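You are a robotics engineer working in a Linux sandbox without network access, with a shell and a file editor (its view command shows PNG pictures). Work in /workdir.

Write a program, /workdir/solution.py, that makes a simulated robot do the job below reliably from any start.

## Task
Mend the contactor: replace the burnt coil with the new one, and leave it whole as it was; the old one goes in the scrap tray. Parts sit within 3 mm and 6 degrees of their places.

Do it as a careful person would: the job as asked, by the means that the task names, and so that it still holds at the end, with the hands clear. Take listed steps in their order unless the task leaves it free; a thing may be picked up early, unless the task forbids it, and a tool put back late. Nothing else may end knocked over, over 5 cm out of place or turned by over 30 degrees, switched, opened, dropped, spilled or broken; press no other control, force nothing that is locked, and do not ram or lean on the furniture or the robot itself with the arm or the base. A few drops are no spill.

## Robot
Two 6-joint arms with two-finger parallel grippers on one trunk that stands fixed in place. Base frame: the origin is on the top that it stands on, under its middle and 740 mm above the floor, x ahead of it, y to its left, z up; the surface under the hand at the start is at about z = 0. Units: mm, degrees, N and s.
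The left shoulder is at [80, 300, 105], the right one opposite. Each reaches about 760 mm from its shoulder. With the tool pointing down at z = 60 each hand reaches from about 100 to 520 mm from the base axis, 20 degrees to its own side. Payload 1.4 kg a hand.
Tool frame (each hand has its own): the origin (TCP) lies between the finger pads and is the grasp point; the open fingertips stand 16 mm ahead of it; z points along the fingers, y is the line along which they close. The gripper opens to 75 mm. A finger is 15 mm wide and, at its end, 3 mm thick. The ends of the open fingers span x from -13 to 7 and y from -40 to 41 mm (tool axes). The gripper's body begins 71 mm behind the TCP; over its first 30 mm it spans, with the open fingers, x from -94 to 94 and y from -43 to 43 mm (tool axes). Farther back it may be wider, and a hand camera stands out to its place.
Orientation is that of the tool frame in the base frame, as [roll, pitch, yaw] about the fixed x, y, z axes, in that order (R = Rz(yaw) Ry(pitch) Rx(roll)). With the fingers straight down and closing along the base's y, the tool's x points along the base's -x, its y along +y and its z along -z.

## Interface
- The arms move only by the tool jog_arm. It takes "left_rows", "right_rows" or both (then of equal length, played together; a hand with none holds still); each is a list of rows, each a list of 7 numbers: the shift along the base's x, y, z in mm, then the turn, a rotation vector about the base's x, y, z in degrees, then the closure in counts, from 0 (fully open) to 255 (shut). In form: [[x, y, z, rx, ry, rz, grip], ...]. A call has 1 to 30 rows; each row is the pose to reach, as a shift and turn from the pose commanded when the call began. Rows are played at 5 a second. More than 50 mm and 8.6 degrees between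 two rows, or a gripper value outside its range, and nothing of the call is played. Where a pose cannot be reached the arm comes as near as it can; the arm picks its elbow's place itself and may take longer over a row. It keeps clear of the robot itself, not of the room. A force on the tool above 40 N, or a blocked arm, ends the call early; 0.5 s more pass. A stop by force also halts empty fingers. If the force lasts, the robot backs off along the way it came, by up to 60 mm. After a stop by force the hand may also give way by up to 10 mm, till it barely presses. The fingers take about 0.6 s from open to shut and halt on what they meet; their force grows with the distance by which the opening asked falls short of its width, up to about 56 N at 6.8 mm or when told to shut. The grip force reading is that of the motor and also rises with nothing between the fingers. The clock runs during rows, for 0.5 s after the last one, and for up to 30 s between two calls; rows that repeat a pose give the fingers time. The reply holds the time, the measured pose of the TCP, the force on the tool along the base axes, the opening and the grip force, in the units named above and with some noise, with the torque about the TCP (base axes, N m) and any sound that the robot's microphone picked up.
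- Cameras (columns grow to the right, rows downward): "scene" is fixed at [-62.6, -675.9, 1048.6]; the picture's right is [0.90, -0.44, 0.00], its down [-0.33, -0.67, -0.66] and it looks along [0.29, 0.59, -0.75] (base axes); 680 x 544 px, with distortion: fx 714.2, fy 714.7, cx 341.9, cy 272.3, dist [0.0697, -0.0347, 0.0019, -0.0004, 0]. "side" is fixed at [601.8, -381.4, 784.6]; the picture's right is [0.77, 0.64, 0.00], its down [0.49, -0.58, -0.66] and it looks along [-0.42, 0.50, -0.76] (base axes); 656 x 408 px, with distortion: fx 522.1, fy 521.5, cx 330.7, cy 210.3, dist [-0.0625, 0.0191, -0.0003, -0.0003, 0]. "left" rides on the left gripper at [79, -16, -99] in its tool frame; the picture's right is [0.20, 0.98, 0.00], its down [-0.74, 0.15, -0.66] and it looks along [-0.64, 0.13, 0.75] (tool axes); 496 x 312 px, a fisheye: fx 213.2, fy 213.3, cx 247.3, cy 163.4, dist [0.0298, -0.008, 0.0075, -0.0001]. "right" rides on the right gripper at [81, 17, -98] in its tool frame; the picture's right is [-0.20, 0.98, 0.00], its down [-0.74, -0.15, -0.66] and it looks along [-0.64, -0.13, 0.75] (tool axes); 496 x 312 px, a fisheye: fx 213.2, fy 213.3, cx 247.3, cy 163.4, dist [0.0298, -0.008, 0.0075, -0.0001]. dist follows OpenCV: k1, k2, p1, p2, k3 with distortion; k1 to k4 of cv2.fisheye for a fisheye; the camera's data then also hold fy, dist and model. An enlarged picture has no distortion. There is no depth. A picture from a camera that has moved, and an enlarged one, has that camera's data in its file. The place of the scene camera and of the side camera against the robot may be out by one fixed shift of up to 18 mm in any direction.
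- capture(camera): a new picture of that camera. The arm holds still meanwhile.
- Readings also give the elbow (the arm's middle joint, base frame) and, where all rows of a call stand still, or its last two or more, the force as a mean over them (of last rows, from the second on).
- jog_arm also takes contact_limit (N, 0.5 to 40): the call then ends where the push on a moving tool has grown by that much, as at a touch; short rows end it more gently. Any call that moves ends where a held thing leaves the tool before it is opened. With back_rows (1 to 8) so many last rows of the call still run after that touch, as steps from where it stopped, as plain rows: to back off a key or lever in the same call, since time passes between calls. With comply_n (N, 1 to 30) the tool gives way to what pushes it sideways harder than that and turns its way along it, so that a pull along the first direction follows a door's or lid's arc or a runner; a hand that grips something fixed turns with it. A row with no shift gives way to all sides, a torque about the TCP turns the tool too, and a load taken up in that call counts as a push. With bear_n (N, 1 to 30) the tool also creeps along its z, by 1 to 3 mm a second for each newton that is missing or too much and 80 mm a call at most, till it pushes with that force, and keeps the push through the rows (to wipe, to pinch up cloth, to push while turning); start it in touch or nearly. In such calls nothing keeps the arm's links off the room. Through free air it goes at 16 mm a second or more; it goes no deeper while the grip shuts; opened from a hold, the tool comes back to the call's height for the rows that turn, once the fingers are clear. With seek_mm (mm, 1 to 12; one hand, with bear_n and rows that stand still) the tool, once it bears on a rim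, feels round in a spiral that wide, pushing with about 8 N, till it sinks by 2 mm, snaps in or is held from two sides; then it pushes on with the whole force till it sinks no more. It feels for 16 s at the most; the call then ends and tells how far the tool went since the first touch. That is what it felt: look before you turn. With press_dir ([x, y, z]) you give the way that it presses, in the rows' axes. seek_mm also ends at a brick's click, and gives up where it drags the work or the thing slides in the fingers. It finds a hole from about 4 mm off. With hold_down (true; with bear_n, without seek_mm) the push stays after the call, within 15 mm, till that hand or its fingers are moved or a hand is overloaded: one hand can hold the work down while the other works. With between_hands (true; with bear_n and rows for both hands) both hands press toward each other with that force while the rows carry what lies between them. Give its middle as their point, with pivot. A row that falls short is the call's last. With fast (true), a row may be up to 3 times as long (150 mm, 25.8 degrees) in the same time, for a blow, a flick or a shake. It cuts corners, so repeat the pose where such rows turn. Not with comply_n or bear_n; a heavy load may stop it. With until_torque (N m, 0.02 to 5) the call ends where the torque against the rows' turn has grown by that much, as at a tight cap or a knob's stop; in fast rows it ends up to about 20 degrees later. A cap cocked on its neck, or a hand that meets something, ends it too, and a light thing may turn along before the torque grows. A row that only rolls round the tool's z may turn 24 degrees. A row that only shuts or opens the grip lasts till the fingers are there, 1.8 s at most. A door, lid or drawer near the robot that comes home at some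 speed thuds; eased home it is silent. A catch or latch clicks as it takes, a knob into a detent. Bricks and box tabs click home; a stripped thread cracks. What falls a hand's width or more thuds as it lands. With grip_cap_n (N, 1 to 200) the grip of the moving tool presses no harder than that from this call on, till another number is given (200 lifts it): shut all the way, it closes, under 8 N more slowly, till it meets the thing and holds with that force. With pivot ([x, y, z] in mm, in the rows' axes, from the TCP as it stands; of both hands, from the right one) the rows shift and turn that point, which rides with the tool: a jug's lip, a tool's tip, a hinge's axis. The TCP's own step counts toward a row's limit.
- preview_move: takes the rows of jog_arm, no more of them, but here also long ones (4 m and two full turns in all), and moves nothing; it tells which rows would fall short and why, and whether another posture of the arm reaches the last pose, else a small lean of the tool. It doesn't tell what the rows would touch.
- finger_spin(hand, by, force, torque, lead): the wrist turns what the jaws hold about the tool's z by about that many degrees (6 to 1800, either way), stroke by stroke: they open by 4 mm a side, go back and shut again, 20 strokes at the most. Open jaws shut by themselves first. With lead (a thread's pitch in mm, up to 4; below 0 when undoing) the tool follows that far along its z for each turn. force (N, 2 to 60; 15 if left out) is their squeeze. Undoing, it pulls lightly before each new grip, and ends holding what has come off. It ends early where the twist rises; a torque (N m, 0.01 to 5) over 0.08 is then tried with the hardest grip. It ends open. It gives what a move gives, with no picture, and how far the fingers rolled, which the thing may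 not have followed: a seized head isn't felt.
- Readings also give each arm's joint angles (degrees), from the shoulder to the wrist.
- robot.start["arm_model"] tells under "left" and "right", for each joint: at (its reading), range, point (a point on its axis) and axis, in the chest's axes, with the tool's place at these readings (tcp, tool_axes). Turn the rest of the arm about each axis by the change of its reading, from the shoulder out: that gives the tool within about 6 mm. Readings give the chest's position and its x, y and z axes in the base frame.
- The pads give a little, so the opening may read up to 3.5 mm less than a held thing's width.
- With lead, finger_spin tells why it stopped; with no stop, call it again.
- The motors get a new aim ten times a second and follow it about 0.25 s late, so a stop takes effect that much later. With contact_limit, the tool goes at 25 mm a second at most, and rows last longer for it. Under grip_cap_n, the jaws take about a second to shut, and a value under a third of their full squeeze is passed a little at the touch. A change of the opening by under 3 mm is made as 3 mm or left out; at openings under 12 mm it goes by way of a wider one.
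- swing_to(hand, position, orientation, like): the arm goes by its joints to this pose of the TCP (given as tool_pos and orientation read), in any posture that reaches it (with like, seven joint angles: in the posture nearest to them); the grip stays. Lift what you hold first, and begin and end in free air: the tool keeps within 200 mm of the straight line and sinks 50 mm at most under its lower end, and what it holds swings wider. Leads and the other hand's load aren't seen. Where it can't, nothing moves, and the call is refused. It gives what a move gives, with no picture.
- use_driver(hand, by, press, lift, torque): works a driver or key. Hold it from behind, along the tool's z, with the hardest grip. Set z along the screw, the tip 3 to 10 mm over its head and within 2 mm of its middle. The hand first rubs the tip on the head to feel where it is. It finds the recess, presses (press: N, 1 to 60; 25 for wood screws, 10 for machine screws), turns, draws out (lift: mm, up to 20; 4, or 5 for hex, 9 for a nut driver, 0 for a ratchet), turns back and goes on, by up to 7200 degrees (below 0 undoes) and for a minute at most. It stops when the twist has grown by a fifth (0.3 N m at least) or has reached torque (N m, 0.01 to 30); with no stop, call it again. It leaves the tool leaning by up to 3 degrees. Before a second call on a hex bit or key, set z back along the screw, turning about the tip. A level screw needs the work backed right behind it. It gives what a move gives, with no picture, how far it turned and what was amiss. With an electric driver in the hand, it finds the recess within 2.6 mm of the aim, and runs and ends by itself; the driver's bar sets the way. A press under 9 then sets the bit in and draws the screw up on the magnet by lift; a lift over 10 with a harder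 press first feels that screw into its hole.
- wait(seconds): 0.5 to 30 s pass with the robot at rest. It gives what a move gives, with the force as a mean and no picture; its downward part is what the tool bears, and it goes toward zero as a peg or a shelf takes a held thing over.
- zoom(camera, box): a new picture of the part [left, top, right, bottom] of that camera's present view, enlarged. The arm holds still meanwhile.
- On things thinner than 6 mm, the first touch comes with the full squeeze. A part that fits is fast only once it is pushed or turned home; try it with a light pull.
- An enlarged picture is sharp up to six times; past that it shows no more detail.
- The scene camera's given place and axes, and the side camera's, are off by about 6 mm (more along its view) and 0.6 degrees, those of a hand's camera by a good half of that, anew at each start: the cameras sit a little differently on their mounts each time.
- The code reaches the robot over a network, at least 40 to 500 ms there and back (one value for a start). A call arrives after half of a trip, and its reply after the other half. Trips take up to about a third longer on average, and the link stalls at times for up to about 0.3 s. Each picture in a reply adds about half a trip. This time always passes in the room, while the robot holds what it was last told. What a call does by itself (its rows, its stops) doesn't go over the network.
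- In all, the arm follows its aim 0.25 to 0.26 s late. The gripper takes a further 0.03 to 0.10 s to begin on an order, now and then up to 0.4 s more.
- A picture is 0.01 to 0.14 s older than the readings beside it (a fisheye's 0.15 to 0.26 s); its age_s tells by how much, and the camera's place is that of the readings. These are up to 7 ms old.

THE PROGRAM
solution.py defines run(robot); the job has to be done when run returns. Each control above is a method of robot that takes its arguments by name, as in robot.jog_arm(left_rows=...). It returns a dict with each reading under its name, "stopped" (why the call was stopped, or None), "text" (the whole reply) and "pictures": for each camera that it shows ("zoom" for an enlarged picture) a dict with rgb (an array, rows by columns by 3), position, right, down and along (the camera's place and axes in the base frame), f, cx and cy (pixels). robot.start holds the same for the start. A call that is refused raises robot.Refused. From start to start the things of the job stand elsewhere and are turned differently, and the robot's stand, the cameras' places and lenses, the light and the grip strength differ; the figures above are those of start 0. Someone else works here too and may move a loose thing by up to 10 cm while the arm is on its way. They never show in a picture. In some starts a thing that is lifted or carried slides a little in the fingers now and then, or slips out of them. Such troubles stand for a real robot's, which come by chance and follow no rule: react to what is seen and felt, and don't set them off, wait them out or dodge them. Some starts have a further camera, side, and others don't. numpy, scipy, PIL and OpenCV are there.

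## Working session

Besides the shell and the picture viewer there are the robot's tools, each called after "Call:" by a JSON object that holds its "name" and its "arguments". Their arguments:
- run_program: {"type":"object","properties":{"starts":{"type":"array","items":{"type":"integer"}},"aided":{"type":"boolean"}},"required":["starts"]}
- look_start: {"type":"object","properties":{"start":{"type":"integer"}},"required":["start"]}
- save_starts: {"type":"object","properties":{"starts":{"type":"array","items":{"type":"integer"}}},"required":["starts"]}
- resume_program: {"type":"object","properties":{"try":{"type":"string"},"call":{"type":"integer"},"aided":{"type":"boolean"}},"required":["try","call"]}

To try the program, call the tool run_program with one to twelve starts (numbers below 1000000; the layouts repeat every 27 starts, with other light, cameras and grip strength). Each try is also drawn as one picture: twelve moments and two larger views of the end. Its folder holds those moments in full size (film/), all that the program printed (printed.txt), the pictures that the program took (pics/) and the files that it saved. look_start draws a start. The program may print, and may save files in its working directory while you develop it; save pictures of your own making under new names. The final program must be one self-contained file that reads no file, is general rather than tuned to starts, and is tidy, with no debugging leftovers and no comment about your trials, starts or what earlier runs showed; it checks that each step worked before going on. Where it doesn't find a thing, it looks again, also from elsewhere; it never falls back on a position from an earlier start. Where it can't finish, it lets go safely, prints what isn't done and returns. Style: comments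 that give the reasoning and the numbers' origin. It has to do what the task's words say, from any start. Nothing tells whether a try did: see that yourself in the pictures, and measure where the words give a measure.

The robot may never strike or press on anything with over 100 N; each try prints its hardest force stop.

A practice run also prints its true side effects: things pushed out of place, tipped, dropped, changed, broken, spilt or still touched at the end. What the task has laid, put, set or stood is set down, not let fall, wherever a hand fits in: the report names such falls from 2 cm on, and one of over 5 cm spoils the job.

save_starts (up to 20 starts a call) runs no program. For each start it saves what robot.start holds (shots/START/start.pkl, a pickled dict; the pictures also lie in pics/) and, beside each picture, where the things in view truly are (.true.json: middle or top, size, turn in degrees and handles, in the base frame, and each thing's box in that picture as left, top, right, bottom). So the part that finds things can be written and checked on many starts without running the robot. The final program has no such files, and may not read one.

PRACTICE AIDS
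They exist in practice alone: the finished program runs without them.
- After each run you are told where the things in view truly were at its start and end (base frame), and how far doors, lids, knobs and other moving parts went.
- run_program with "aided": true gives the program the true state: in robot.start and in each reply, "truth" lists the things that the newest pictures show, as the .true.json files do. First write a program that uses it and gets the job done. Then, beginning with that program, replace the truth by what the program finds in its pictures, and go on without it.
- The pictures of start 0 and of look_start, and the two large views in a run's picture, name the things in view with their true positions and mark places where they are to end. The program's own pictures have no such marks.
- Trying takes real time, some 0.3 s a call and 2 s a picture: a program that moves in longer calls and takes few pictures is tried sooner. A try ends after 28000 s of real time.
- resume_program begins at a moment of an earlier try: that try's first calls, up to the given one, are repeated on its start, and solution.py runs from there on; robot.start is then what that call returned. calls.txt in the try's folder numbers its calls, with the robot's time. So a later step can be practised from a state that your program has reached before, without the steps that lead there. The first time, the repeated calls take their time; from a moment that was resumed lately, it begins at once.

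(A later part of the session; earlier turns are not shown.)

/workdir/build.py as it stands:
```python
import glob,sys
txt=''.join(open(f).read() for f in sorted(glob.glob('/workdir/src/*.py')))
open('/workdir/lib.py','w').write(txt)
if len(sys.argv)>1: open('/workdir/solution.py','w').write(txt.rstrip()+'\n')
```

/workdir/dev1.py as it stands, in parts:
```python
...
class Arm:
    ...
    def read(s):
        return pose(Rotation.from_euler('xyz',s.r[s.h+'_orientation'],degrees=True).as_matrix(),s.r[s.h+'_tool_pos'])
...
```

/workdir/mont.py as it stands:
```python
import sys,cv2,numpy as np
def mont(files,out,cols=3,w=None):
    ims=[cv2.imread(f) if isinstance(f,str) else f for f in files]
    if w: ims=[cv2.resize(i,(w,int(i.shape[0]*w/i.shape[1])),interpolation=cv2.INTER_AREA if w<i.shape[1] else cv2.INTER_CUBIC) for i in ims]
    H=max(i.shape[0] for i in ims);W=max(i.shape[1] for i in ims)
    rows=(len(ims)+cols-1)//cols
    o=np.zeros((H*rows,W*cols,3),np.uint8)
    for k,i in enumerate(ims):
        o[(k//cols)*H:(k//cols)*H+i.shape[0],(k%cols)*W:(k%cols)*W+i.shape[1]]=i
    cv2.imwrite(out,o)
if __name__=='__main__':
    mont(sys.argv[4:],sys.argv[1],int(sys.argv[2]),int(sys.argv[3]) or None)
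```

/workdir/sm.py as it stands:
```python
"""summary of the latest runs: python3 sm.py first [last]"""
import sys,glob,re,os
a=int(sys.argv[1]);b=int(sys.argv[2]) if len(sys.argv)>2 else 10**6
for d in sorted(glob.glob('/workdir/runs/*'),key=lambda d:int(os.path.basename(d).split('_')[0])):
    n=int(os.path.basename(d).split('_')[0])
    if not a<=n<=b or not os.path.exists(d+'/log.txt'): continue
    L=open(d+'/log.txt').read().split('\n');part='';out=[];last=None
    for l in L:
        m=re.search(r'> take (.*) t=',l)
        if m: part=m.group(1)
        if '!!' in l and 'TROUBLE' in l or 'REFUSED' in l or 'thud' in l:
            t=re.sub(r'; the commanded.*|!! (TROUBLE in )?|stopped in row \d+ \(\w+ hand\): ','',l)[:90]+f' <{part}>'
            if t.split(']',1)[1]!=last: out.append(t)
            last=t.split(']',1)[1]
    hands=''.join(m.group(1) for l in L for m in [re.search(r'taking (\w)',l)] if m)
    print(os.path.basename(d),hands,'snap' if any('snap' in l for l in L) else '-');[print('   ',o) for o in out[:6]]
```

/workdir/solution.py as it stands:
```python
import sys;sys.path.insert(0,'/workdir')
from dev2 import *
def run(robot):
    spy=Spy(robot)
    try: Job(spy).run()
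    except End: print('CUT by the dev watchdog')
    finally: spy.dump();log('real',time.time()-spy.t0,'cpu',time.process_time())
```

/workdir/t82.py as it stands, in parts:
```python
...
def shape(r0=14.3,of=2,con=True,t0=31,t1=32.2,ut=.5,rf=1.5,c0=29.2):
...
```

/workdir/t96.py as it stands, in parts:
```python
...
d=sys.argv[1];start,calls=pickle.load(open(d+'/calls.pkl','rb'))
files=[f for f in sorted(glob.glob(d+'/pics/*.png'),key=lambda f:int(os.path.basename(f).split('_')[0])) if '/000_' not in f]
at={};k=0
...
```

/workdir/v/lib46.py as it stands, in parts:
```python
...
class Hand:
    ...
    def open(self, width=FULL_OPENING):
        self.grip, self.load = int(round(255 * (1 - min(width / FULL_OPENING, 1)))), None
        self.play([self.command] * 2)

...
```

Call:
{"name": "run_program", "arguments": {"starts": [223,224,225,226,227,228,229,230,231,232,233,234]}}

```text
start 223: the program ran to its end; ended at 709 s after 394 calls; force stops 0; side effects: none; picture: runs/046_start223/film.png
truly, at the start (base frame, mm): new coil middle [330.0, 143.0, 16.0], turned -21.0 degrees; contactor cover middle [350.0, 30.0, 69.0], turned -90.0 degrees; scrap tray top [377.0, -206.0, 3.0], turned -105.0 degrees; scrap tray middle [377.0, -206.0, 18.0], turned -105.0 degrees; green coil middle [200.0, -430.0, 25.0], turned 9.0 degrees; leaflet middle [598.0, 86.0, 133.0], turned -94.0 degrees
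truly, at the end (base frame, mm): new coil middle [350.0, 30.0, 36.0], turned -89.0 degrees; return spring middle [349.0, 30.0, 58.0], turned 171.0 degrees; contactor cover middle [350.0, 30.0, 69.0], turned -90.0 degrees; burnt coil middle [377.0, -207.0, 20.0], turned -89.0 degrees; scrap tray top [377.0, -206.0, 3.0], turned -105.0 degrees; green coil middle [200.0, -430.0, 25.0], turned 9.0 degrees; scrap tray middle [377.0, -206.0, 18.0], turned -105.0 degrees
The contactor is mended, and the burnt coil is in the scrap tray.

start 224: the program ran to its end; ended at 709 s after 339 calls; force stops 0; side effects: none; picture: runs/046_start224/film.png
truly, at the start (base frame, mm): new coil middle [215.0, 145.0, 16.0], turned 87.0 degrees; contactor cover middle [250.0, 30.0, 69.0], turned -90.0 degrees; scrap tray top [346.0, -267.0, 3.0], turned -77.0 degrees; scrap tray middle [346.0, -267.0, 18.0], turned -77.0 degrees; leaflet middle [486.0, 91.0, 133.0], turned -86.0 degrees; green coil middle [100.0, -430.0, 25.0], turned 9.0 degrees
truly, at the end (base frame, mm): new coil middle [251.0, 29.0, 36.0], turned 90.0 degrees; return spring middle [251.0, 30.0, 58.0], turned -93.0 degrees; contactor cover middle [250.0, 30.0, 69.0], turned -90.0 degrees; burnt coil middle [345.0, -267.0, 20.0], turned -93.0 degrees; scrap tray top [346.0, -267.0, 3.0], turned -77.0 degrees; green coil middle [100.0, -430.0, 25.0], turned 9.0 degrees; scrap tray middle [346.0, -267.0, 18.0], turned -77.0 degrees
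The contactor is mended, and the burnt coil is in the scrap tray.

start 225: the program ran to its end; ended at 780 s after 364 calls; force stops 0; side effects: none; picture: runs/046_start225/film.png
truly, at the start (base frame, mm): new coil middle [206.0, 229.0, 16.0], turned 37.0 degrees; contactor cover middle [250.0, -20.0, 69.0], turned -90.0 degrees; scrap tray top [304.0, -253.0, 3.0], turned -83.0 degrees; scrap tray middle [304.0, -253.0, 18.0], turned -83.0 degrees; leaflet middle [516.0, 13.0, 133.0], turned -87.0 degrees; green coil middle [100.0, -480.0, 25.0], turned 9.0 degrees
truly, at the end (base frame, mm): new coil middle [251.0, -19.0, 36.0], turned 90.0 degrees; return spring middle [251.0, -19.0, 58.0], turned -101.0 degrees; contactor cover middle [250.0, -20.0, 69.0], turned -90.0 degrees; burnt coil middle [302.0, -254.0, 20.0], turned -91.0 degrees; scrap tray top [304.0, -253.0, 3.0], turned -83.0 degrees; green coil middle [100.0, -480.0, 25.0], turned 9.0 degrees; scrap tray middle [304.0, -253.0, 18.0], turned -83.0 degrees
The contactor is mended, and the burnt coil is in the scrap tray.

start 226: the program ran to its end; ended at 636 s after 349 calls; force stops 0; side effects: none; picture: runs/046_start226/film.png
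truly, at the start (base frame, mm): new coil middle [200.0, 164.0, 16.0], turned 39.0 degrees; contactor cover middle [350.0, 130.0, 69.0], turned -90.0 degrees; scrap tray top [312.0, -106.0, 3.0], turned -123.0 degrees; green coil middle [200.0, -330.0, 25.0], turned 9.0 degrees; scrap tray middle [312.0, -106.0, 18.0], turned -123.0 degrees; leaflet middle [598.0, 149.0, 133.0], turned -84.0 degrees
truly, at the end (base frame, mm): new coil middle [351.0, 129.0, 36.0], turned -90.0 degrees; return spring middle [351.0, 129.0, 58.0], turned -93.0 degrees; contactor cover middle [350.0, 130.0, 69.0], turned -90.0 degrees; burnt coil middle [313.0, -105.0, 20.0], turned -151.0 degrees; scrap tray top [312.0, -106.0, 3.0], turned -123.0 degrees; green coil middle [200.0, -330.0, 25.0], turned 9.0 degrees; scrap tray middle [312.0, -106.0, 18.0], turned -123.0 degrees
The contactor is mended, and the burnt coil is in the scrap tray.

start 227: the program ran to its end; ended at 678 s after 331 calls; force stops 0; side effects: none; picture: runs/046_start227/film.png
truly, at the start (base frame, mm): new coil middle [270.0, 220.0, 16.0], turned 146.0 degrees; contactor cover middle [300.0, -20.0, 69.0], turned -90.0 degrees; scrap tray top [358.0, -297.0, 3.0], turned -118.0 degrees; scrap tray middle [358.0, -297.0, 18.0], turned -118.0 degrees; leaflet middle [563.0, 49.0, 133.0], turned -95.0 degrees; green coil middle [150.0, -480.0, 25.0], turned 9.0 degrees
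truly, at the end (base frame, mm): new coil middle [301.0, -19.0, 36.0], turned 90.0 degrees; return spring middle [301.0, -19.0, 58.0], turned -88.0 degrees; contact carrier middle [300.0, -19.0, 79.0], turned -90.0 degrees; contactor cover middle [300.0, -20.0, 69.0], turned -90.0 degrees; burnt coil middle [356.0, -297.0, 20.0], turned -90.0 degrees; scrap tray top [358.0, -297.0, 3.0], turned -118.0 degrees; green coil middle [150.0, -480.0, 25.0], turned 9.0 degrees; scrap tray middle [358.0, -297.0, 18.0], turned -118.0 degrees
The contactor is mended, and the burnt coil is in the scrap tray.

start 228: the program ran to its end; ended at 817 s after 396 calls; force stops 0; side effects: none; picture: runs/046_start228/film.png
truly, at the start (base frame, mm): new coil middle [324.0, 111.0, 16.0], turned 159.0 degrees; contactor cover middle [300.0, -20.0, 69.0], turned -90.0 degrees; scrap tray top [243.0, -325.0, 3.0], turned -105.0 degrees; scrap tray middle [243.0, -325.0, 18.0], turned -105.0 degrees; leaflet middle [541.0, -9.0, 133.0], turned -92.0 degrees; green coil middle [150.0, -480.0, 25.0], turned 9.0 degrees
truly, at the end (base frame, mm): new coil middle [301.0, -19.0, 36.0], turned 90.0 degrees; contact carrier middle [299.0, -20.0, 79.0], turned -90.0 degrees; contactor cover middle [300.0, -20.0, 69.0], turned -90.0 degrees; burnt coil middle [241.0, -324.0, 20.0], turned 2.0 degrees; scrap tray top [243.0, -325.0, 3.0], turned -105.0 degrees; green coil middle [150.0, -480.0, 25.0], turned 9.0 degrees; scrap tray middle [243.0, -325.0, 18.0], turned -105.0 degrees
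The contactor is mended, and the burnt coil is in the scrap tray.

start 229: the program ran to its end; ended at 807 s after 383 calls; force stops 0; side effects: none; picture: runs/046_start229/film.png
truly, at the start (base frame, mm): new coil middle [437.0, 80.0, 16.0], turned 6.0 degrees; contactor cover middle [350.0, 80.0, 69.0], turned -90.0 degrees; scrap tray top [298.0, -142.0, 3.0], turned -67.0 degrees; scrap tray middle [298.0, -142.0, 18.0], turned -67.0 degrees; green coil middle [200.0, -380.0, 25.0], turned 9.0 degrees; leaflet middle [615.0, 168.0, 133.0], turned -91.0 degrees
truly, at the end (base frame, mm): new coil middle [351.0, 79.0, 36.0], turned -90.0 degrees; contactor cover middle [350.0, 80.0, 69.0], turned -90.0 degrees; burnt coil middle [299.0, -141.0, 20.0], turned -148.0 degrees; scrap tray top [298.0, -142.0, 3.0], turned -67.0 degrees; green coil middle [200.0, -380.0, 25.0], turned 9.0 degrees; scrap tray middle [298.0, -142.0, 18.0], turned -67.0 degrees
The contactor is mended, and the burnt coil is in the scrap tray.

start 230: the program ran to its end; ended at 671 s after 382 calls; force stops 0; side effects: none; picture: runs/046_start230/film.png
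truly, at the start (base frame, mm): new coil middle [324.0, 183.0, 16.0], turned -94.0 degrees; contactor cover middle [350.0, 30.0, 69.0], turned -90.0 degrees; scrap tray top [279.0, -242.0, 3.0], turned -80.0 degrees; scrap tray middle [279.0, -242.0, 18.0], turned -80.0 degrees; leaflet middle [584.0, 129.0, 133.0], turned -104.0 degrees; green coil middle [200.0, -430.0, 25.0], turned 9.0 degrees
truly, at the end (base frame, mm): new coil middle [351.0, 29.0, 36.0], turned -90.0 degrees; return spring middle [351.0, 30.0, 58.0], turned -92.0 degrees; contact carrier middle [349.0, 31.0, 79.0], turned -90.0 degrees; contactor cover middle [350.0, 30.0, 69.0], turned -90.0 degrees; burnt coil middle [281.0, -240.0, 20.0], turned -151.0 degrees; scrap tray top [279.0, -242.0, 3.0], turned -80.0 degrees; green coil middle [200.0, -430.0, 25.0], turned 9.0 degrees; scrap tray middle [279.0, -242.0, 18.0], turned -80.0 degrees
The contactor is mended, and the burnt coil is in the scrap tray.

start 231: the program ran to its end; ended at 649 s after 345 calls; force stops 0; side effects: none; picture: runs/046_start231/film.png
truly, at the start (base frame, mm): new coil middle [273.0, 35.0, 16.0], turned 122.0 degrees; contactor cover middle [350.0, -70.0, 69.0], turned -90.0 degrees; scrap tray top [317.0, -212.0, 3.0], turned -88.0 degrees; scrap tray middle [317.0, -212.0, 18.0], turned -88.0 degrees; leaflet middle [589.0, -162.0, 133.0], turned -86.0 degrees; green coil middle [200.0, -530.0, 25.0], turned 9.0 degrees
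truly, at the end (base frame, mm): new coil middle [351.0, -70.0, 36.0], turned 90.0 degrees; contactor cover middle [350.0, -70.0, 69.0], turned -90.0 degrees; burnt coil middle [315.0, -214.0, 20.0], turned -58.0 degrees; scrap tray top [317.0, -212.0, 3.0], turned -88.0 degrees; green coil middle [200.0, -530.0, 25.0], turned 9.0 degrees; scrap tray middle [317.0, -212.0, 18.0], turned -88.0 degrees
The contactor is mended, and the burnt coil is in the scrap tray.

start 232: the program ran to its end; ended at 599 s after 326 calls; force stops 0; side effects: none; picture: runs/046_start232/film.png
truly, at the start (base frame, mm): new coil middle [357.0, 138.0, 16.0], turned -105.0 degrees; contactor cover middle [350.0, -20.0, 69.0], turned -90.0 degrees; scrap tray top [464.0, -321.0, 3.0], turned -126.0 degrees; scrap tray middle [464.0, -321.0, 18.0], turned -126.0 degrees; leaflet middle [540.0, 108.0, 133.0], turned -85.0 degrees; green coil middle [200.0, -480.0, 25.0], turned 9.0 degrees
truly, at the end (base frame, mm): new coil middle [351.0, -19.0, 36.0], turned -90.0 degrees; contactor cover middle [350.0, -20.0, 69.0], turned -90.0 degrees; burnt coil middle [462.0, -323.0, 20.0], turned -90.0 degrees; scrap tray top [464.0, -321.0, 3.0], turned -126.0 degrees; green coil middle [200.0, -480.0, 25.0], turned 9.0 degrees; scrap tray middle [464.0, -321.0, 18.0], turned -126.0 degrees
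The contactor is mended, and the burnt coil is in the scrap tray.

start 233: the program ran to its end; ended at 607 s after 347 calls; force stops 0; side effects: none; picture: runs/046_start233/film.png
truly, at the start (base frame, mm): new coil middle [322.0, 100.0, 16.0], turned 112.0 degrees; contactor cover middle [350.0, -20.0, 69.0], turned -90.0 degrees; scrap tray top [311.0, -299.0, 3.0], turned -69.0 degrees; scrap tray middle [311.0, -299.0, 18.0], turned -69.0 degrees; leaflet middle [532.0, 43.0, 133.0], turned -93.0 degrees; green coil middle [200.0, -480.0, 25.0], turned 9.0 degrees
truly, at the end (base frame, mm): new coil middle [351.0, -19.0, 36.0], turned 90.0 degrees; contactor cover middle [350.0, -20.0, 69.0], turned -90.0 degrees; burnt coil middle [309.0, -299.0, 20.0], turned -89.0 degrees; scrap tray top [311.0, -299.0, 3.0], turned -69.0 degrees; green coil middle [200.0, -480.0, 25.0], turned 9.0 degrees; scrap tray middle [311.0, -299.0, 18.0], turned -69.0 degrees
The contactor is mended, and the burnt coil is in the scrap tray.

start 234: the program ran to its end; ended at 594 s after 336 calls; force stops 0; side effects: none; picture: runs/046_start234/film.png
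truly, at the start (base frame, mm): new coil middle [369.0, 79.0, 16.0], turned -155.0 degrees; contactor cover middle [350.0, -20.0, 69.0], turned -90.0 degrees; scrap tray top [312.0, -243.0, 3.0], turned -56.0 degrees; scrap tray middle [312.0, -243.0, 18.0], turned -56.0 degrees; leaflet middle [606.0, -134.0, 133.0], turned -92.0 degrees; green coil middle [200.0, -480.0, 25.0], turned 9.0 degrees
truly, at the end (base frame, mm): new coil middle [351.0, -19.0, 36.0], turned -90.0 degrees; return spring middle [351.0, -19.0, 58.0], turned -86.0 degrees; contact carrier middle [350.0, -20.0, 79.0], turned -90.0 degrees; contactor cover middle [350.0, -20.0, 69.0], turned -90.0 degrees; burnt coil middle [309.0, -245.0, 20.0], turned -63.0 degrees; scrap tray top [312.0, -243.0, 3.0], turned -56.0 degrees; green coil middle [200.0, -480.0, 25.0], turned 9.0 degrees; scrap tray middle [312.0, -243.0, 18.0], turned -56.0 degrees
The contactor is mended, and the burnt coil is in the scrap tray.
```

```bash
cd /workdir && python3 sm.py 46; python3 build.py x; wc -l solution.py; python3 -c "
import ast,sys
t=ast.parse(open('solution.py').read())
names={n.id for n in ast.walk(t) if isinstance(n,ast.Name) and isinstance(n.ctx,ast.Load)}|{n.attr for n in ast.walk(t) if isinstance(n,ast.Attribute) and isinstance(n.ctx,ast.Load)}
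defs=[n.name for n in ast.walk(t) if isinstance(n,(ast.FunctionDef,ast.ClassDef))]
defs+=[x.id for n in ast.walk(t) if isinstance(n,ast.Assign) for tg in n.targets for x in ast.walk(tg) if isinstance(x,ast.Name)]
defs+=[x.attr for n in ast.walk(t) if isinstance(n,ast.Assign) for tg in n.targets for x in ast.walk(tg) if isinstance(x,ast.Attribute)]
defs+=[a.asname or a.name for n in ast.walk(t) if isinstance(n,(ast.Import,ast.ImportFrom)) for a in n.names]
print('unused',sorted({d for d in defs if d not in names}))
"; grep -n "open(\|print(\|import " solution.py | grep -v "hand.open\|def open"; grep -n -i "trial\|start [0-9]\|earlier run\|debug\|tried" solution.py
```

```text
046_start229 lllllrlll snap
046_start230 lllllllll snap
046_start231 rrrrrrrr snap
046_start234 lrrrlrrl snap
046_start225 lrrrllrrl snap
046_start226 llllrlll snap
046_start232 rrrrlrrr snap
046_start228 rlrrrrrlr snap
046_start224 lllrllll snap
046_start233 rrrrlrrr snap
046_start227 lrrrrrrl snap
046_start223 lllrrllll snap
2273 solution.py
unused ['_', '__len__']
12:import re
13:from collections import namedtuple
14:from functools import lru_cache
15:from itertools import chain, product
17:import cv2
18:import numpy as np
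19:from numpy.linalg import inv
20:from scipy.sparse.csgraph import dijkstra
21:from scipy.spatial import ConvexHull
22:from scipy.spatial.transform import Rotation
2256:                    print("The contactor is mended, and the burnt coil is in the scrap tray.")
2267:                print(f"Could not clear the hands away: {error}")
2269:        print(f"Giving up ({trouble or 'too many mishaps'}). Not done: {left or 'clearing the hands away'}.")
558:        trials = 1.2 * random.normal(size=(3000, 6))
559:        trials[0] = 0
565:        at = np.clip(np.rint(trials @ self.J[some].T).astype(int) + reach + 1, 0, len(grid) - 1)
567:        return max((self.refine(trials[k], width, 1.2) for k in best), key=lambda r: r[1])[0]
1238:        are tried, and the present one has a start of eight edge points, which is about the scatter.
1308:            # A part that has slid down into the contactor shows too little to be matched, so its way is tried first.
1978:        # None is moved a second time before a shove has been tried.
```

```bash
cd /workdir && sed -i 's/\btrials\b/samples/g' src/c_vision.py && python3 build.py x && awk 'length>120' solution.py; cp solution.py v/final47.py; python3 -c "import solution"
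```

```text
(no output)
```

Call:
{"name": "run_program", "arguments": {"starts": [20,21,22,23,24,25,26,47,48,49,50,51]}}

```text
start 20: the program ran to its end; ended at 636 s after 349 calls; force stops 0; side effects: none; picture: runs/047_start20/film.png
truly, at the start (base frame, mm): new coil middle [383.0, 132.0, 16.0], turned 51.0 degrees; contactor cover middle [350.0, 30.0, 69.0], turned -90.0 degrees; scrap tray top [270.0, -194.0, 3.0], turned -78.0 degrees; scrap tray middle [270.0, -194.0, 18.0], turned -78.0 degrees; green coil middle [200.0, -430.0, 25.0], turned 9.0 degrees; leaflet middle [617.0, -7.0, 133.0], turned -85.0 degrees
truly, at the end (base frame, mm): new coil middle [351.0, 29.0, 36.0], turned 90.0 degrees; return spring middle [351.0, 30.0, 58.0], turned -94.0 degrees; contactor cover middle [350.0, 30.0, 69.0], turned -90.0 degrees; burnt coil middle [270.0, -194.0, 20.0], turned -151.0 degrees; green coil middle [200.0, -430.0, 25.0], turned 9.0 degrees; scrap tray middle [270.0, -194.0, 18.0], turned -78.0 degrees
The contactor is mended, and the burnt coil is in the scrap tray.

start 21: the program ran to its end; ended at 677 s after 398 calls; force stops 0; side effects: none; picture: runs/047_start21/film.png
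truly, at the start (base frame, mm): new coil middle [428.0, 186.0, 16.0], turned -110.0 degrees; contactor cover middle [350.0, 80.0, 69.0], turned -90.0 degrees; scrap tray top [330.0, -239.0, 3.0], turned -90.0 degrees; scrap tray middle [330.0, -239.0, 18.0], turned -90.0 degrees; green coil middle [200.0, -380.0, 25.0], turned 9.0 degrees; leaflet middle [614.0, 51.0, 133.0], turned -84.0 degrees
truly, at the end (base frame, mm): new coil middle [351.0, 80.0, 36.0], turned -91.0 degrees; return spring middle [351.0, 80.0, 58.0], turned -103.0 degrees; contact carrier middle [350.0, 80.0, 79.0], turned -90.0 degrees; contactor cover middle [350.0, 80.0, 69.0], turned -90.0 degrees; burnt coil middle [330.0, -240.0, 20.0], turned 0.0 degrees; scrap tray top [330.0, -239.0, 3.0], turned -90.0 degrees; green coil middle [200.0, -380.0, 25.0], turned 9.0 degrees; scrap tray middle [330.0, -239.0, 18.0], turned -90.0 degrees
The contactor is mended, and the burnt coil is in the scrap tray.

start 22: the program ran to its end; ended at 716 s after 349 calls; force stops 0; side effects: none; picture: runs/047_start22/film.png
truly, at the start (base frame, mm): new coil middle [241.0, 107.0, 16.0], turned 104.0 degrees; contactor cover middle [300.0, -70.0, 69.0], turned -90.0 degrees; scrap tray top [409.0, -377.0, 3.0], turned -84.0 degrees; scrap tray middle [409.0, -377.0, 18.0], turned -84.0 degrees; leaflet middle [572.0, -55.0, 133.0], turned -94.0 degrees; green coil middle [150.0, -530.0, 25.0], turned 9.0 degrees
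truly, at the end (base frame, mm): new coil middle [301.0, -69.0, 36.0], turned 90.0 degrees; contactor cover middle [300.0, -70.0, 69.0], turned -90.0 degrees; burnt coil middle [409.0, -376.0, 20.0], turned -90.0 degrees; scrap tray top [409.0, -377.0, 3.0], turned -84.0 degrees; green coil middle [150.0, -530.0, 25.0], turned 9.0 degrees; scrap tray middle [409.0, -377.0, 18.0], turned -84.0 degrees
The contactor is mended, and the burnt coil is in the scrap tray.

start 23: the program ran to its end; ended at 746 s after 400 calls; force stops 0; side effects: none; picture: runs/047_start23/film.png
truly, at the start (base frame, mm): new coil middle [275.0, 223.0, 16.0], turned 53.0 degrees; contactor cover middle [350.0, -20.0, 69.0], turned -90.0 degrees; scrap tray top [356.0, -321.0, 3.0], turned -119.0 degrees; scrap tray middle [356.0, -321.0, 18.0], turned -119.0 degrees; green coil middle [200.0, -480.0, 25.0], turned 9.0 degrees; leaflet middle [606.0, -16.0, 133.0], turned -84.0 degrees
truly, at the end (base frame, mm): new coil middle [351.0, -19.0, 36.0], turned 90.0 degrees; return spring middle [351.0, -19.0, 58.0], turned -92.0 degrees; contact carrier middle [351.0, -19.0, 79.0], turned -90.0 degrees; contactor cover middle [350.0, -20.0, 69.0], turned -90.0 degrees; burnt coil middle [355.0, -320.0, 20.0], turned -89.0 degrees; scrap tray top [356.0, -321.0, 3.0], turned -119.0 degrees; green coil middle [200.0, -480.0, 25.0], turned 9.0 degrees; scrap tray middle [356.0, -321.0, 18.0], turned -119.0 degrees
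The contactor is mended, and the burnt coil is in the scrap tray.

start 24: the program ran to its end; ended at 558 s after 363 calls; force stops 0; side effects: none; picture: runs/047_start24/film.png
truly, at the start (base frame, mm): new coil middle [454.0, -63.0, 16.0], turned 157.0 degrees; contactor cover middle [350.0, -70.0, 69.0], turned -90.0 degrees; scrap tray top [413.0, -218.0, 3.0], turned -95.0 degrees; scrap tray middle [413.0, -218.0, 18.0], turned -95.0 degrees; green coil middle [200.0, -530.0, 25.0], turned 9.0 degrees; leaflet middle [627.0, -64.0, 133.0], turned -90.0 degrees
truly, at the end (base frame, mm): new coil middle [351.0, -69.0, 36.0], turned 90.0 degrees; contactor cover middle [350.0, -70.0, 69.0], turned -90.0 degrees; burnt coil middle [411.0, -218.0, 20.0], turned -63.0 degrees; scrap tray top [413.0, -218.0, 3.0], turned -95.0 degrees; green coil middle [200.0, -530.0, 25.0], turned 9.0 degrees; scrap tray middle [413.0, -218.0, 18.0], turned -95.0 degrees
The contactor is mended, and the burnt coil is in the scrap tray.

start 25: the program ran to its end; ended at 759 s after 370 calls; force stops 0; side effects: none; picture: runs/047_start25/film.png
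truly, at the start (base frame, mm): new coil middle [393.0, 140.0, 16.0], turned -146.0 degrees; contactor cover middle [300.0, -20.0, 69.0], turned -90.0 degrees; scrap tray top [391.0, -304.0, 3.0], turned -98.0 degrees; scrap tray middle [391.0, -304.0, 18.0], turned -98.0 degrees; leaflet middle [550.0, 21.0, 133.0], turned -91.0 degrees; green coil middle [150.0, -480.0, 25.0], turned 9.0 degrees
truly, at the end (base frame, mm): new coil middle [301.0, -21.0, 36.0], turned -90.0 degrees; return spring middle [301.0, -21.0, 58.0], turned -93.0 degrees; contact carrier middle [301.0, -20.0, 79.0], turned -90.0 degrees; contactor cover middle [300.0, -20.0, 69.0], turned -90.0 degrees; burnt coil middle [391.0, -304.0, 20.0], turned -125.0 degrees; scrap tray top [391.0, -304.0, 3.0], turned -98.0 degrees; green coil middle [150.0, -480.0, 25.0], turned 9.0 degrees; scrap tray middle [391.0, -304.0, 18.0], turned -98.0 degrees
The contactor is mended, and the burnt coil is in the scrap tray.

start 26: the program ran to its end; ended at 583 s after 329 calls; force stops 0; side effects: none; picture: runs/047_start26/film.png
truly, at the start (base frame, mm): new coil middle [300.0, 220.0, 16.0], turned -122.0 degrees; contactor cover middle [300.0, 80.0, 69.0], turned -90.0 degrees; scrap tray top [342.0, -229.0, 3.0], turned -87.0 degrees; scrap tray middle [342.0, -229.0, 18.0], turned -87.0 degrees; leaflet middle [555.0, 85.0, 133.0], turned -89.0 degrees; green coil middle [150.0, -380.0, 25.0], turned 9.0 degrees
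truly, at the end (base frame, mm): new coil middle [301.0, 79.0, 36.0], turned -90.0 degrees; return spring middle [301.0, 80.0, 58.0], turned -96.0 degrees; contactor cover middle [300.0, 80.0, 69.0], turned -90.0 degrees; burnt coil middle [340.0, -229.0, 20.0], turned -59.0 degrees; scrap tray top [342.0, -229.0, 3.0], turned -87.0 degrees; green coil middle [150.0, -380.0, 25.0], turned 9.0 degrees; scrap tray middle [342.0, -229.0, 18.0], turned -87.0 degrees
The contactor is mended, and the burnt coil is in the scrap tray.

start 47: the program ran to its end; ended at 674 s after 339 calls; force stops 0; side effects: none; picture: runs/047_start47/film.png
truly, at the start (base frame, mm): new coil middle [383.0, 132.0, 16.0], turned 51.0 degrees; contactor cover middle [350.0, 30.0, 69.0], turned -90.0 degrees; scrap tray top [270.0, -194.0, 3.0], turned -78.0 degrees; scrap tray middle [270.0, -194.0, 18.0], turned -78.0 degrees; green coil middle [200.0, -430.0, 25.0], turned 9.0 degrees; leaflet middle [617.0, -7.0, 133.0], turned -85.0 degrees
truly, at the end (base frame, mm): new coil middle [351.0, 29.0, 36.0], turned 90.0 degrees; return spring middle [351.0, 29.0, 58.0], turned -94.0 degrees; contactor cover middle [350.0, 30.0, 69.0], turned -90.0 degrees; burnt coil middle [270.0, -193.0, 20.0], turned -151.0 degrees; scrap tray top [270.0, -194.0, 3.0], turned -78.0 degrees; green coil middle [200.0, -430.0, 25.0], turned 9.0 degrees; scrap tray middle [270.0, -194.0, 18.0], turned -78.0 degrees
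The contactor is mended, and the burnt coil is in the scrap tray.

start 48: the program ran to its end; ended at 656 s after 363 calls; force stops 0; side effects: none; picture: runs/047_start48/film.png
truly, at the start (base frame, mm): new coil middle [428.0, 186.0, 16.0], turned -110.0 degrees; contactor cover middle [350.0, 80.0, 69.0], turned -90.0 degrees; scrap tray top [330.0, -239.0, 3.0], turned -90.0 degrees; scrap tray middle [330.0, -239.0, 18.0], turned -90.0 degrees; green coil middle [200.0, -380.0, 25.0], turned 9.0 degrees; leaflet middle [614.0, 51.0, 133.0], turned -84.0 degrees
truly, at the end (base frame, mm): new coil middle [351.0, 79.0, 36.0], turned -90.0 degrees; return spring middle [351.0, 80.0, 58.0], turned -95.0 degrees; contact carrier middle [350.0, 80.0, 79.0], turned -90.0 degrees; contactor cover middle [350.0, 80.0, 69.0], turned -90.0 degrees; burnt coil middle [328.0, -241.0, 20.0], turned 1.0 degrees; scrap tray top [330.0, -239.0, 3.0], turned -90.0 degrees; green coil middle [200.0, -380.0, 25.0], turned 9.0 degrees; scrap tray middle [330.0, -239.0, 18.0], turned -90.0 degrees
The contactor is mended, and the burnt coil is in the scrap tray.

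start 49: the program ran to its end; ended at 614 s after 331 calls; force stops 0; side effects: none; picture: runs/047_start49/film.png
truly, at the start (base frame, mm): new coil middle [241.0, 107.0, 16.0], turned 104.0 degrees; contactor cover middle [300.0, -70.0, 69.0], turned -90.0 degrees; scrap tray top [409.0, -377.0, 3.0], turned -84.0 degrees; scrap tray middle [409.0, -377.0, 18.0], turned -84.0 degrees; leaflet middle [572.0, -55.0, 133.0], turned -94.0 degrees; green coil middle [150.0, -530.0, 25.0], turned 9.0 degrees
truly, at the end (base frame, mm): new coil middle [301.0, -69.0, 36.0], turned 90.0 degrees; contactor cover middle [300.0, -70.0, 69.0], turned -89.0 degrees; burnt coil middle [408.0, -377.0, 20.0], turned -91.0 degrees; scrap tray top [409.0, -377.0, 3.0], turned -84.0 degrees; green coil middle [150.0, -530.0, 25.0], turned 9.0 degrees; scrap tray middle [409.0, -377.0, 18.0], turned -84.0 degrees
The contactor is mended, and the burnt coil is in the scrap tray.

start 50: the program ran to its end; ended at 1272 s after 693 calls; force stops 0; side effects: none; picture: runs/047_start50/film.png
truly, at the start (base frame, mm): new coil middle [275.0, 223.0, 16.0], turned 53.0 degrees; contactor cover middle [350.0, -20.0, 69.0], turned -90.0 degrees; scrap tray top [356.0, -321.0, 3.0], turned -119.0 degrees; scrap tray middle [356.0, -321.0, 18.0], turned -119.0 degrees; green coil middle [200.0, -480.0, 25.0], turned 9.0 degrees; leaflet middle [606.0, -16.0, 133.0], turned -84.0 degrees
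truly, at the end (base frame, mm): new coil middle [351.0, -19.0, 36.0], turned 90.0 degrees; return spring middle [351.0, -19.0, 58.0], turned -107.0 degrees; contact carrier middle [349.0, -19.0, 79.0], turned -90.0 degrees; contactor cover middle [350.0, -20.0, 69.0], turned -90.0 degrees; burnt coil middle [352.0, -320.0, 20.0], turned -89.0 degrees; scrap tray top [356.0, -321.0, 3.0], turned -119.0 degrees; green coil middle [200.0, -480.0, 25.0], turned 9.0 degrees; scrap tray middle [356.0, -321.0, 18.0], turned -119.0 degrees
The contactor is mended, and the burnt coil is in the scrap tray.

start 51: the program ran to its end; ended at 592 s after 343 calls; force stops 0; side effects: none; picture: runs/047_start51/film.png
truly, at the start (base frame, mm): new coil middle [454.0, -63.0, 16.0], turned 157.0 degrees; contactor cover middle [350.0, -70.0, 69.0], turned -90.0 degrees; scrap tray top [413.0, -218.0, 3.0], turned -95.0 degrees; scrap tray middle [413.0, -218.0, 18.0], turned -95.0 degrees; green coil middle [200.0, -530.0, 25.0], turned 9.0 degrees; leaflet middle [627.0, -64.0, 133.0], turned -90.0 degrees
truly, at the end (base frame, mm): new coil middle [350.0, -69.0, 36.0], turned 90.0 degrees; contactor cover middle [350.0, -70.0, 69.0], turned -90.0 degrees; burnt coil middle [410.0, -218.0, 20.0], turned -93.0 degrees; scrap tray top [413.0, -218.0, 3.0], turned -95.0 degrees; green coil middle [200.0, -530.0, 25.0], turned 9.0 degrees; scrap tray middle [413.0, -218.0, 18.0], turned -95.0 degrees
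The contactor is mended, and the burnt coil is in the scrap tray.
```

View /workdir/runs/047_start50/film.png

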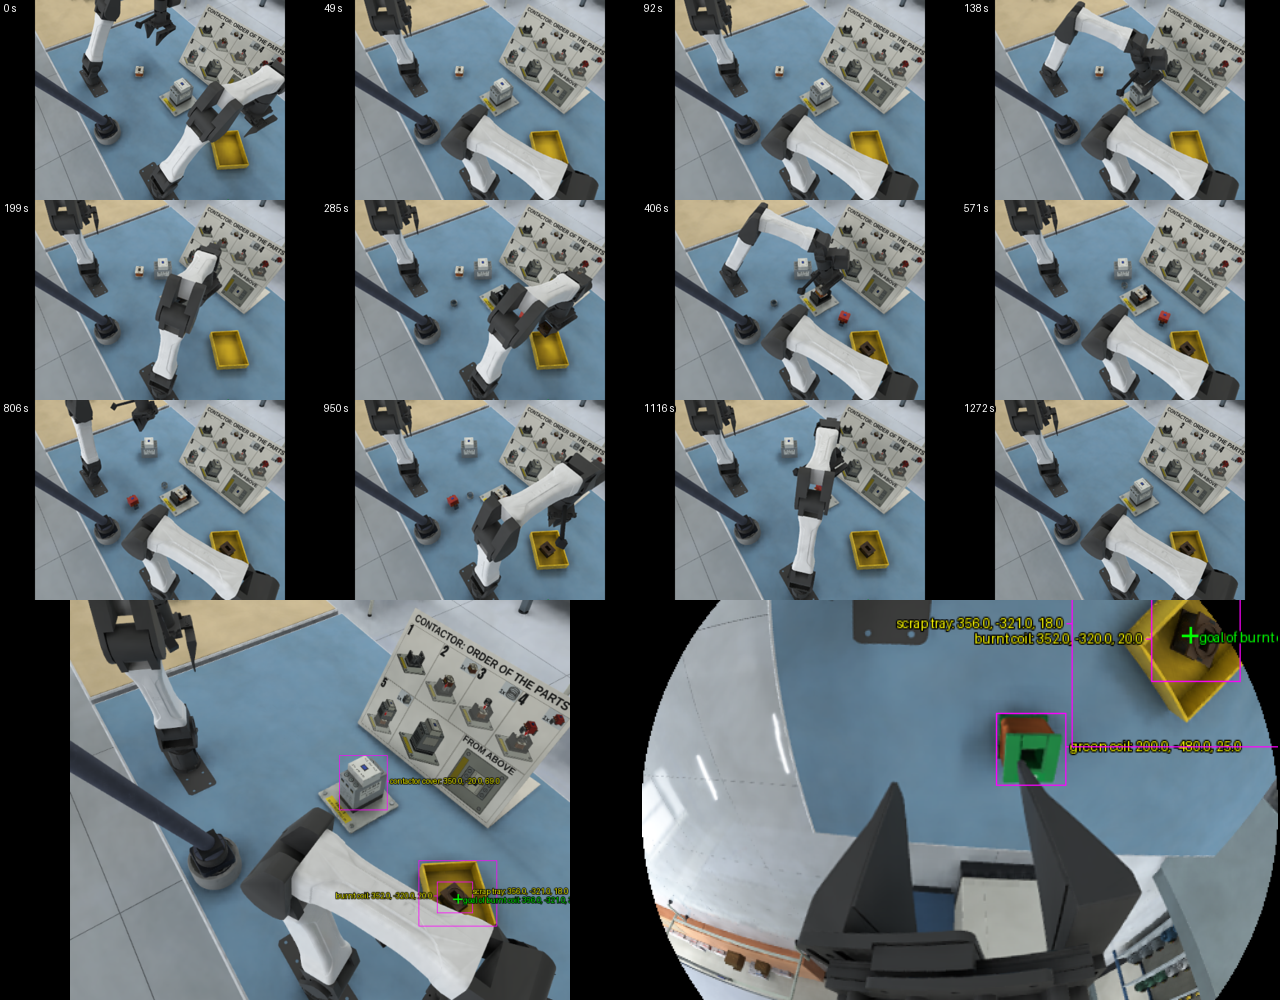

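```bash
cd /workdir; ls runs/047_start50; cat runs/047_start50/printed.txt; ls runs/047_start50/pics | grep -c png; ls runs/047_start50/pics | head -20; awk '{print $4}' runs/047_start50/calls.txt | sort | uniq -c; for s in 20 21 22 23 24 25 26 47 48 49 50 51; do echo $s $(grep -c capture runs/047_start$s/calls.txt) $(grep -c zoom runs/047_start$s/calls.txt); done; head -c 900 runs/047_start50/pics/010_*.json
```

```text
calls.txt
film
film.png
pics
printed.txt
solution.py
The contactor is mended, and the burnt coil is in the scrap tray.
248
000_left.json
000_left.png
000_right.json
000_right.png
000_scene.json
000_scene.png
000_side.json
000_side.png
002_zoom.json
002_zoom.png
007_zoom.json
007_zoom.png
013_left.json
013_left.png
014_zoom.json
014_zoom.png
015_zoom.json
015_zoom.png
020_right.json
020_right.png
     29 capture
    449 jog_arm
    215 zoom
20 9 97
21 15 110
22 9 98
23 11 109
24 9 103
25 9 105
26 9 91
47 9 95
48 15 98
49 9 96
50 29 215
51 9 102head: cannot open 'runs/047_start50/pics/010_*.json' for reading: No such file or directory
```

```bash
cd /workdir && cat > t97.py <<'EOF'
import sys,glob,os,cv2,numpy as np
from dv import mont
d=sys.argv[1];a,b=float(sys.argv[2]),float(sys.argv[3]);step=int(sys.argv[4]) if len(sys.argv)>4 else 1
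T={int(l.split()[0]):float(l.split()[1]) for l in open(d+'/calls.txt') if l[0].isdigit()}
ims=[]
for f in sorted(glob.glob(d+'/pics/*.png'),key=lambda f:int(os.path.basename(f).split('_')[0])):
    n=int(os.path.basename(f).split('_')[0])
    if n in T and a<=T[n]<=b:
        im=cv2.imread(f);s=260/max(im.shape[:2]);im=cv2.resize(im,None,fx=s,fy=s,interpolation=cv2.INTER_AREA)
        o=np.zeros((260,260,3),np.uint8);o[:im.shape[0],:im.shape[1]]=im;cv2.putText(o,f'{n} {T[n]:.0f}s',(4,16),0,.55,(0,0,255),2);ims.append(o)
print(len(ims));mont(ims[::step][:30],'v/a.png',6)
EOF
python3 t97.py runs/047_start50 415 540; sed -n 1,16p runs/047_start50/calls.txt; ls runs/047_start50/pics | tail -3
```

```text
18
1 3.3 s jog_arm
2 3.4 s zoom
3 4.9 s jog_arm
4 10.3 s jog_arm
5 13.1 s jog_arm
6 13.2 s zoom
7 14.8 s jog_arm
8 20.3 s jog_arm
9 25.7 s jog_arm
10 25.7 s capture
11 25.9 s zoom
12 28.1 s zoom
13 34.4 s jog_arm
14 39.8 s jog_arm
15 39.9 s capture
16 40.0 s zoom
741_zoom.png
747_zoom.json
747_zoom.png
```

View /workdir/v/a.png

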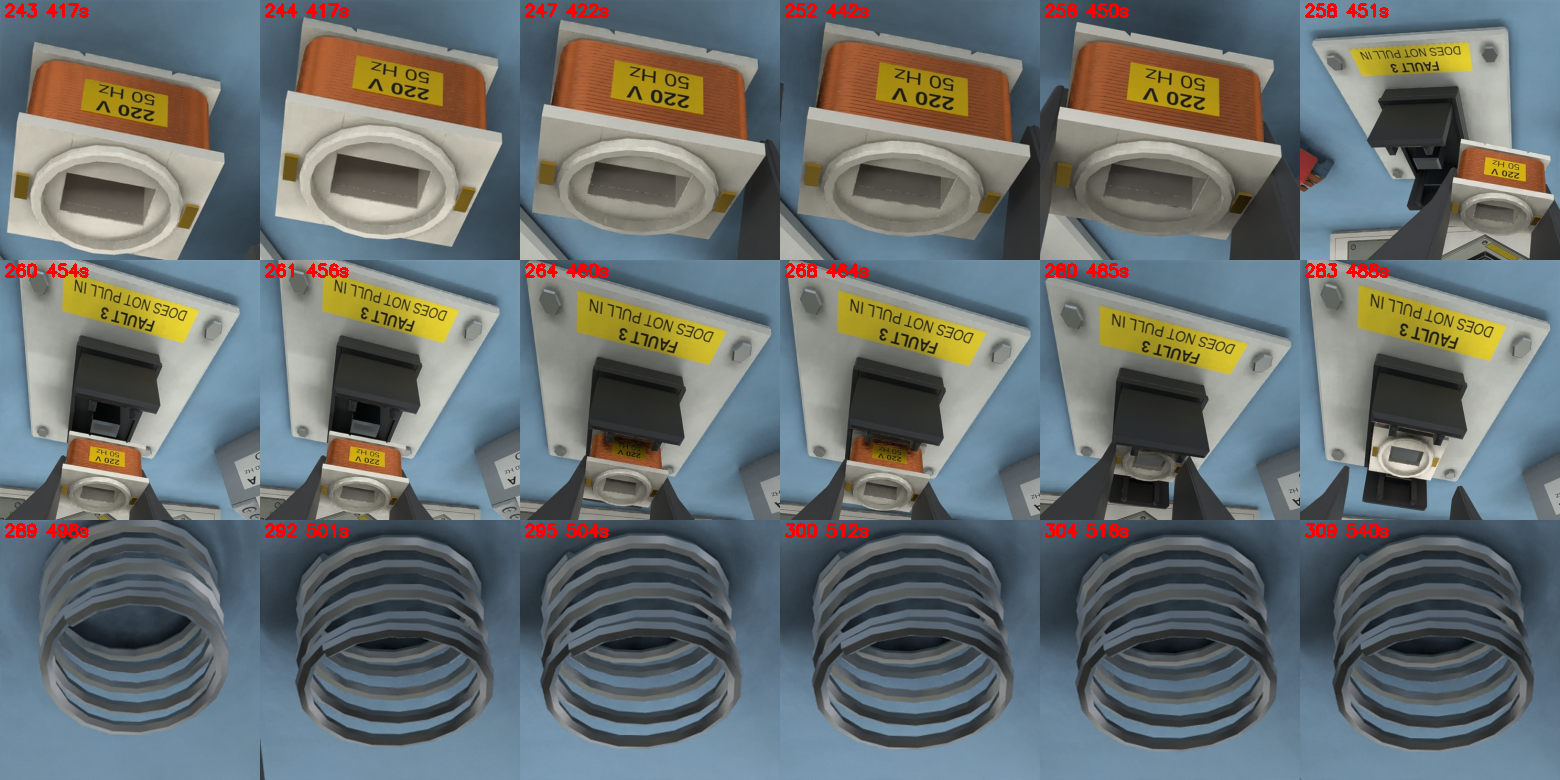

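```bash
cd /workdir && python3 t97.py runs/047_start50 540 640
```

```text
18
```

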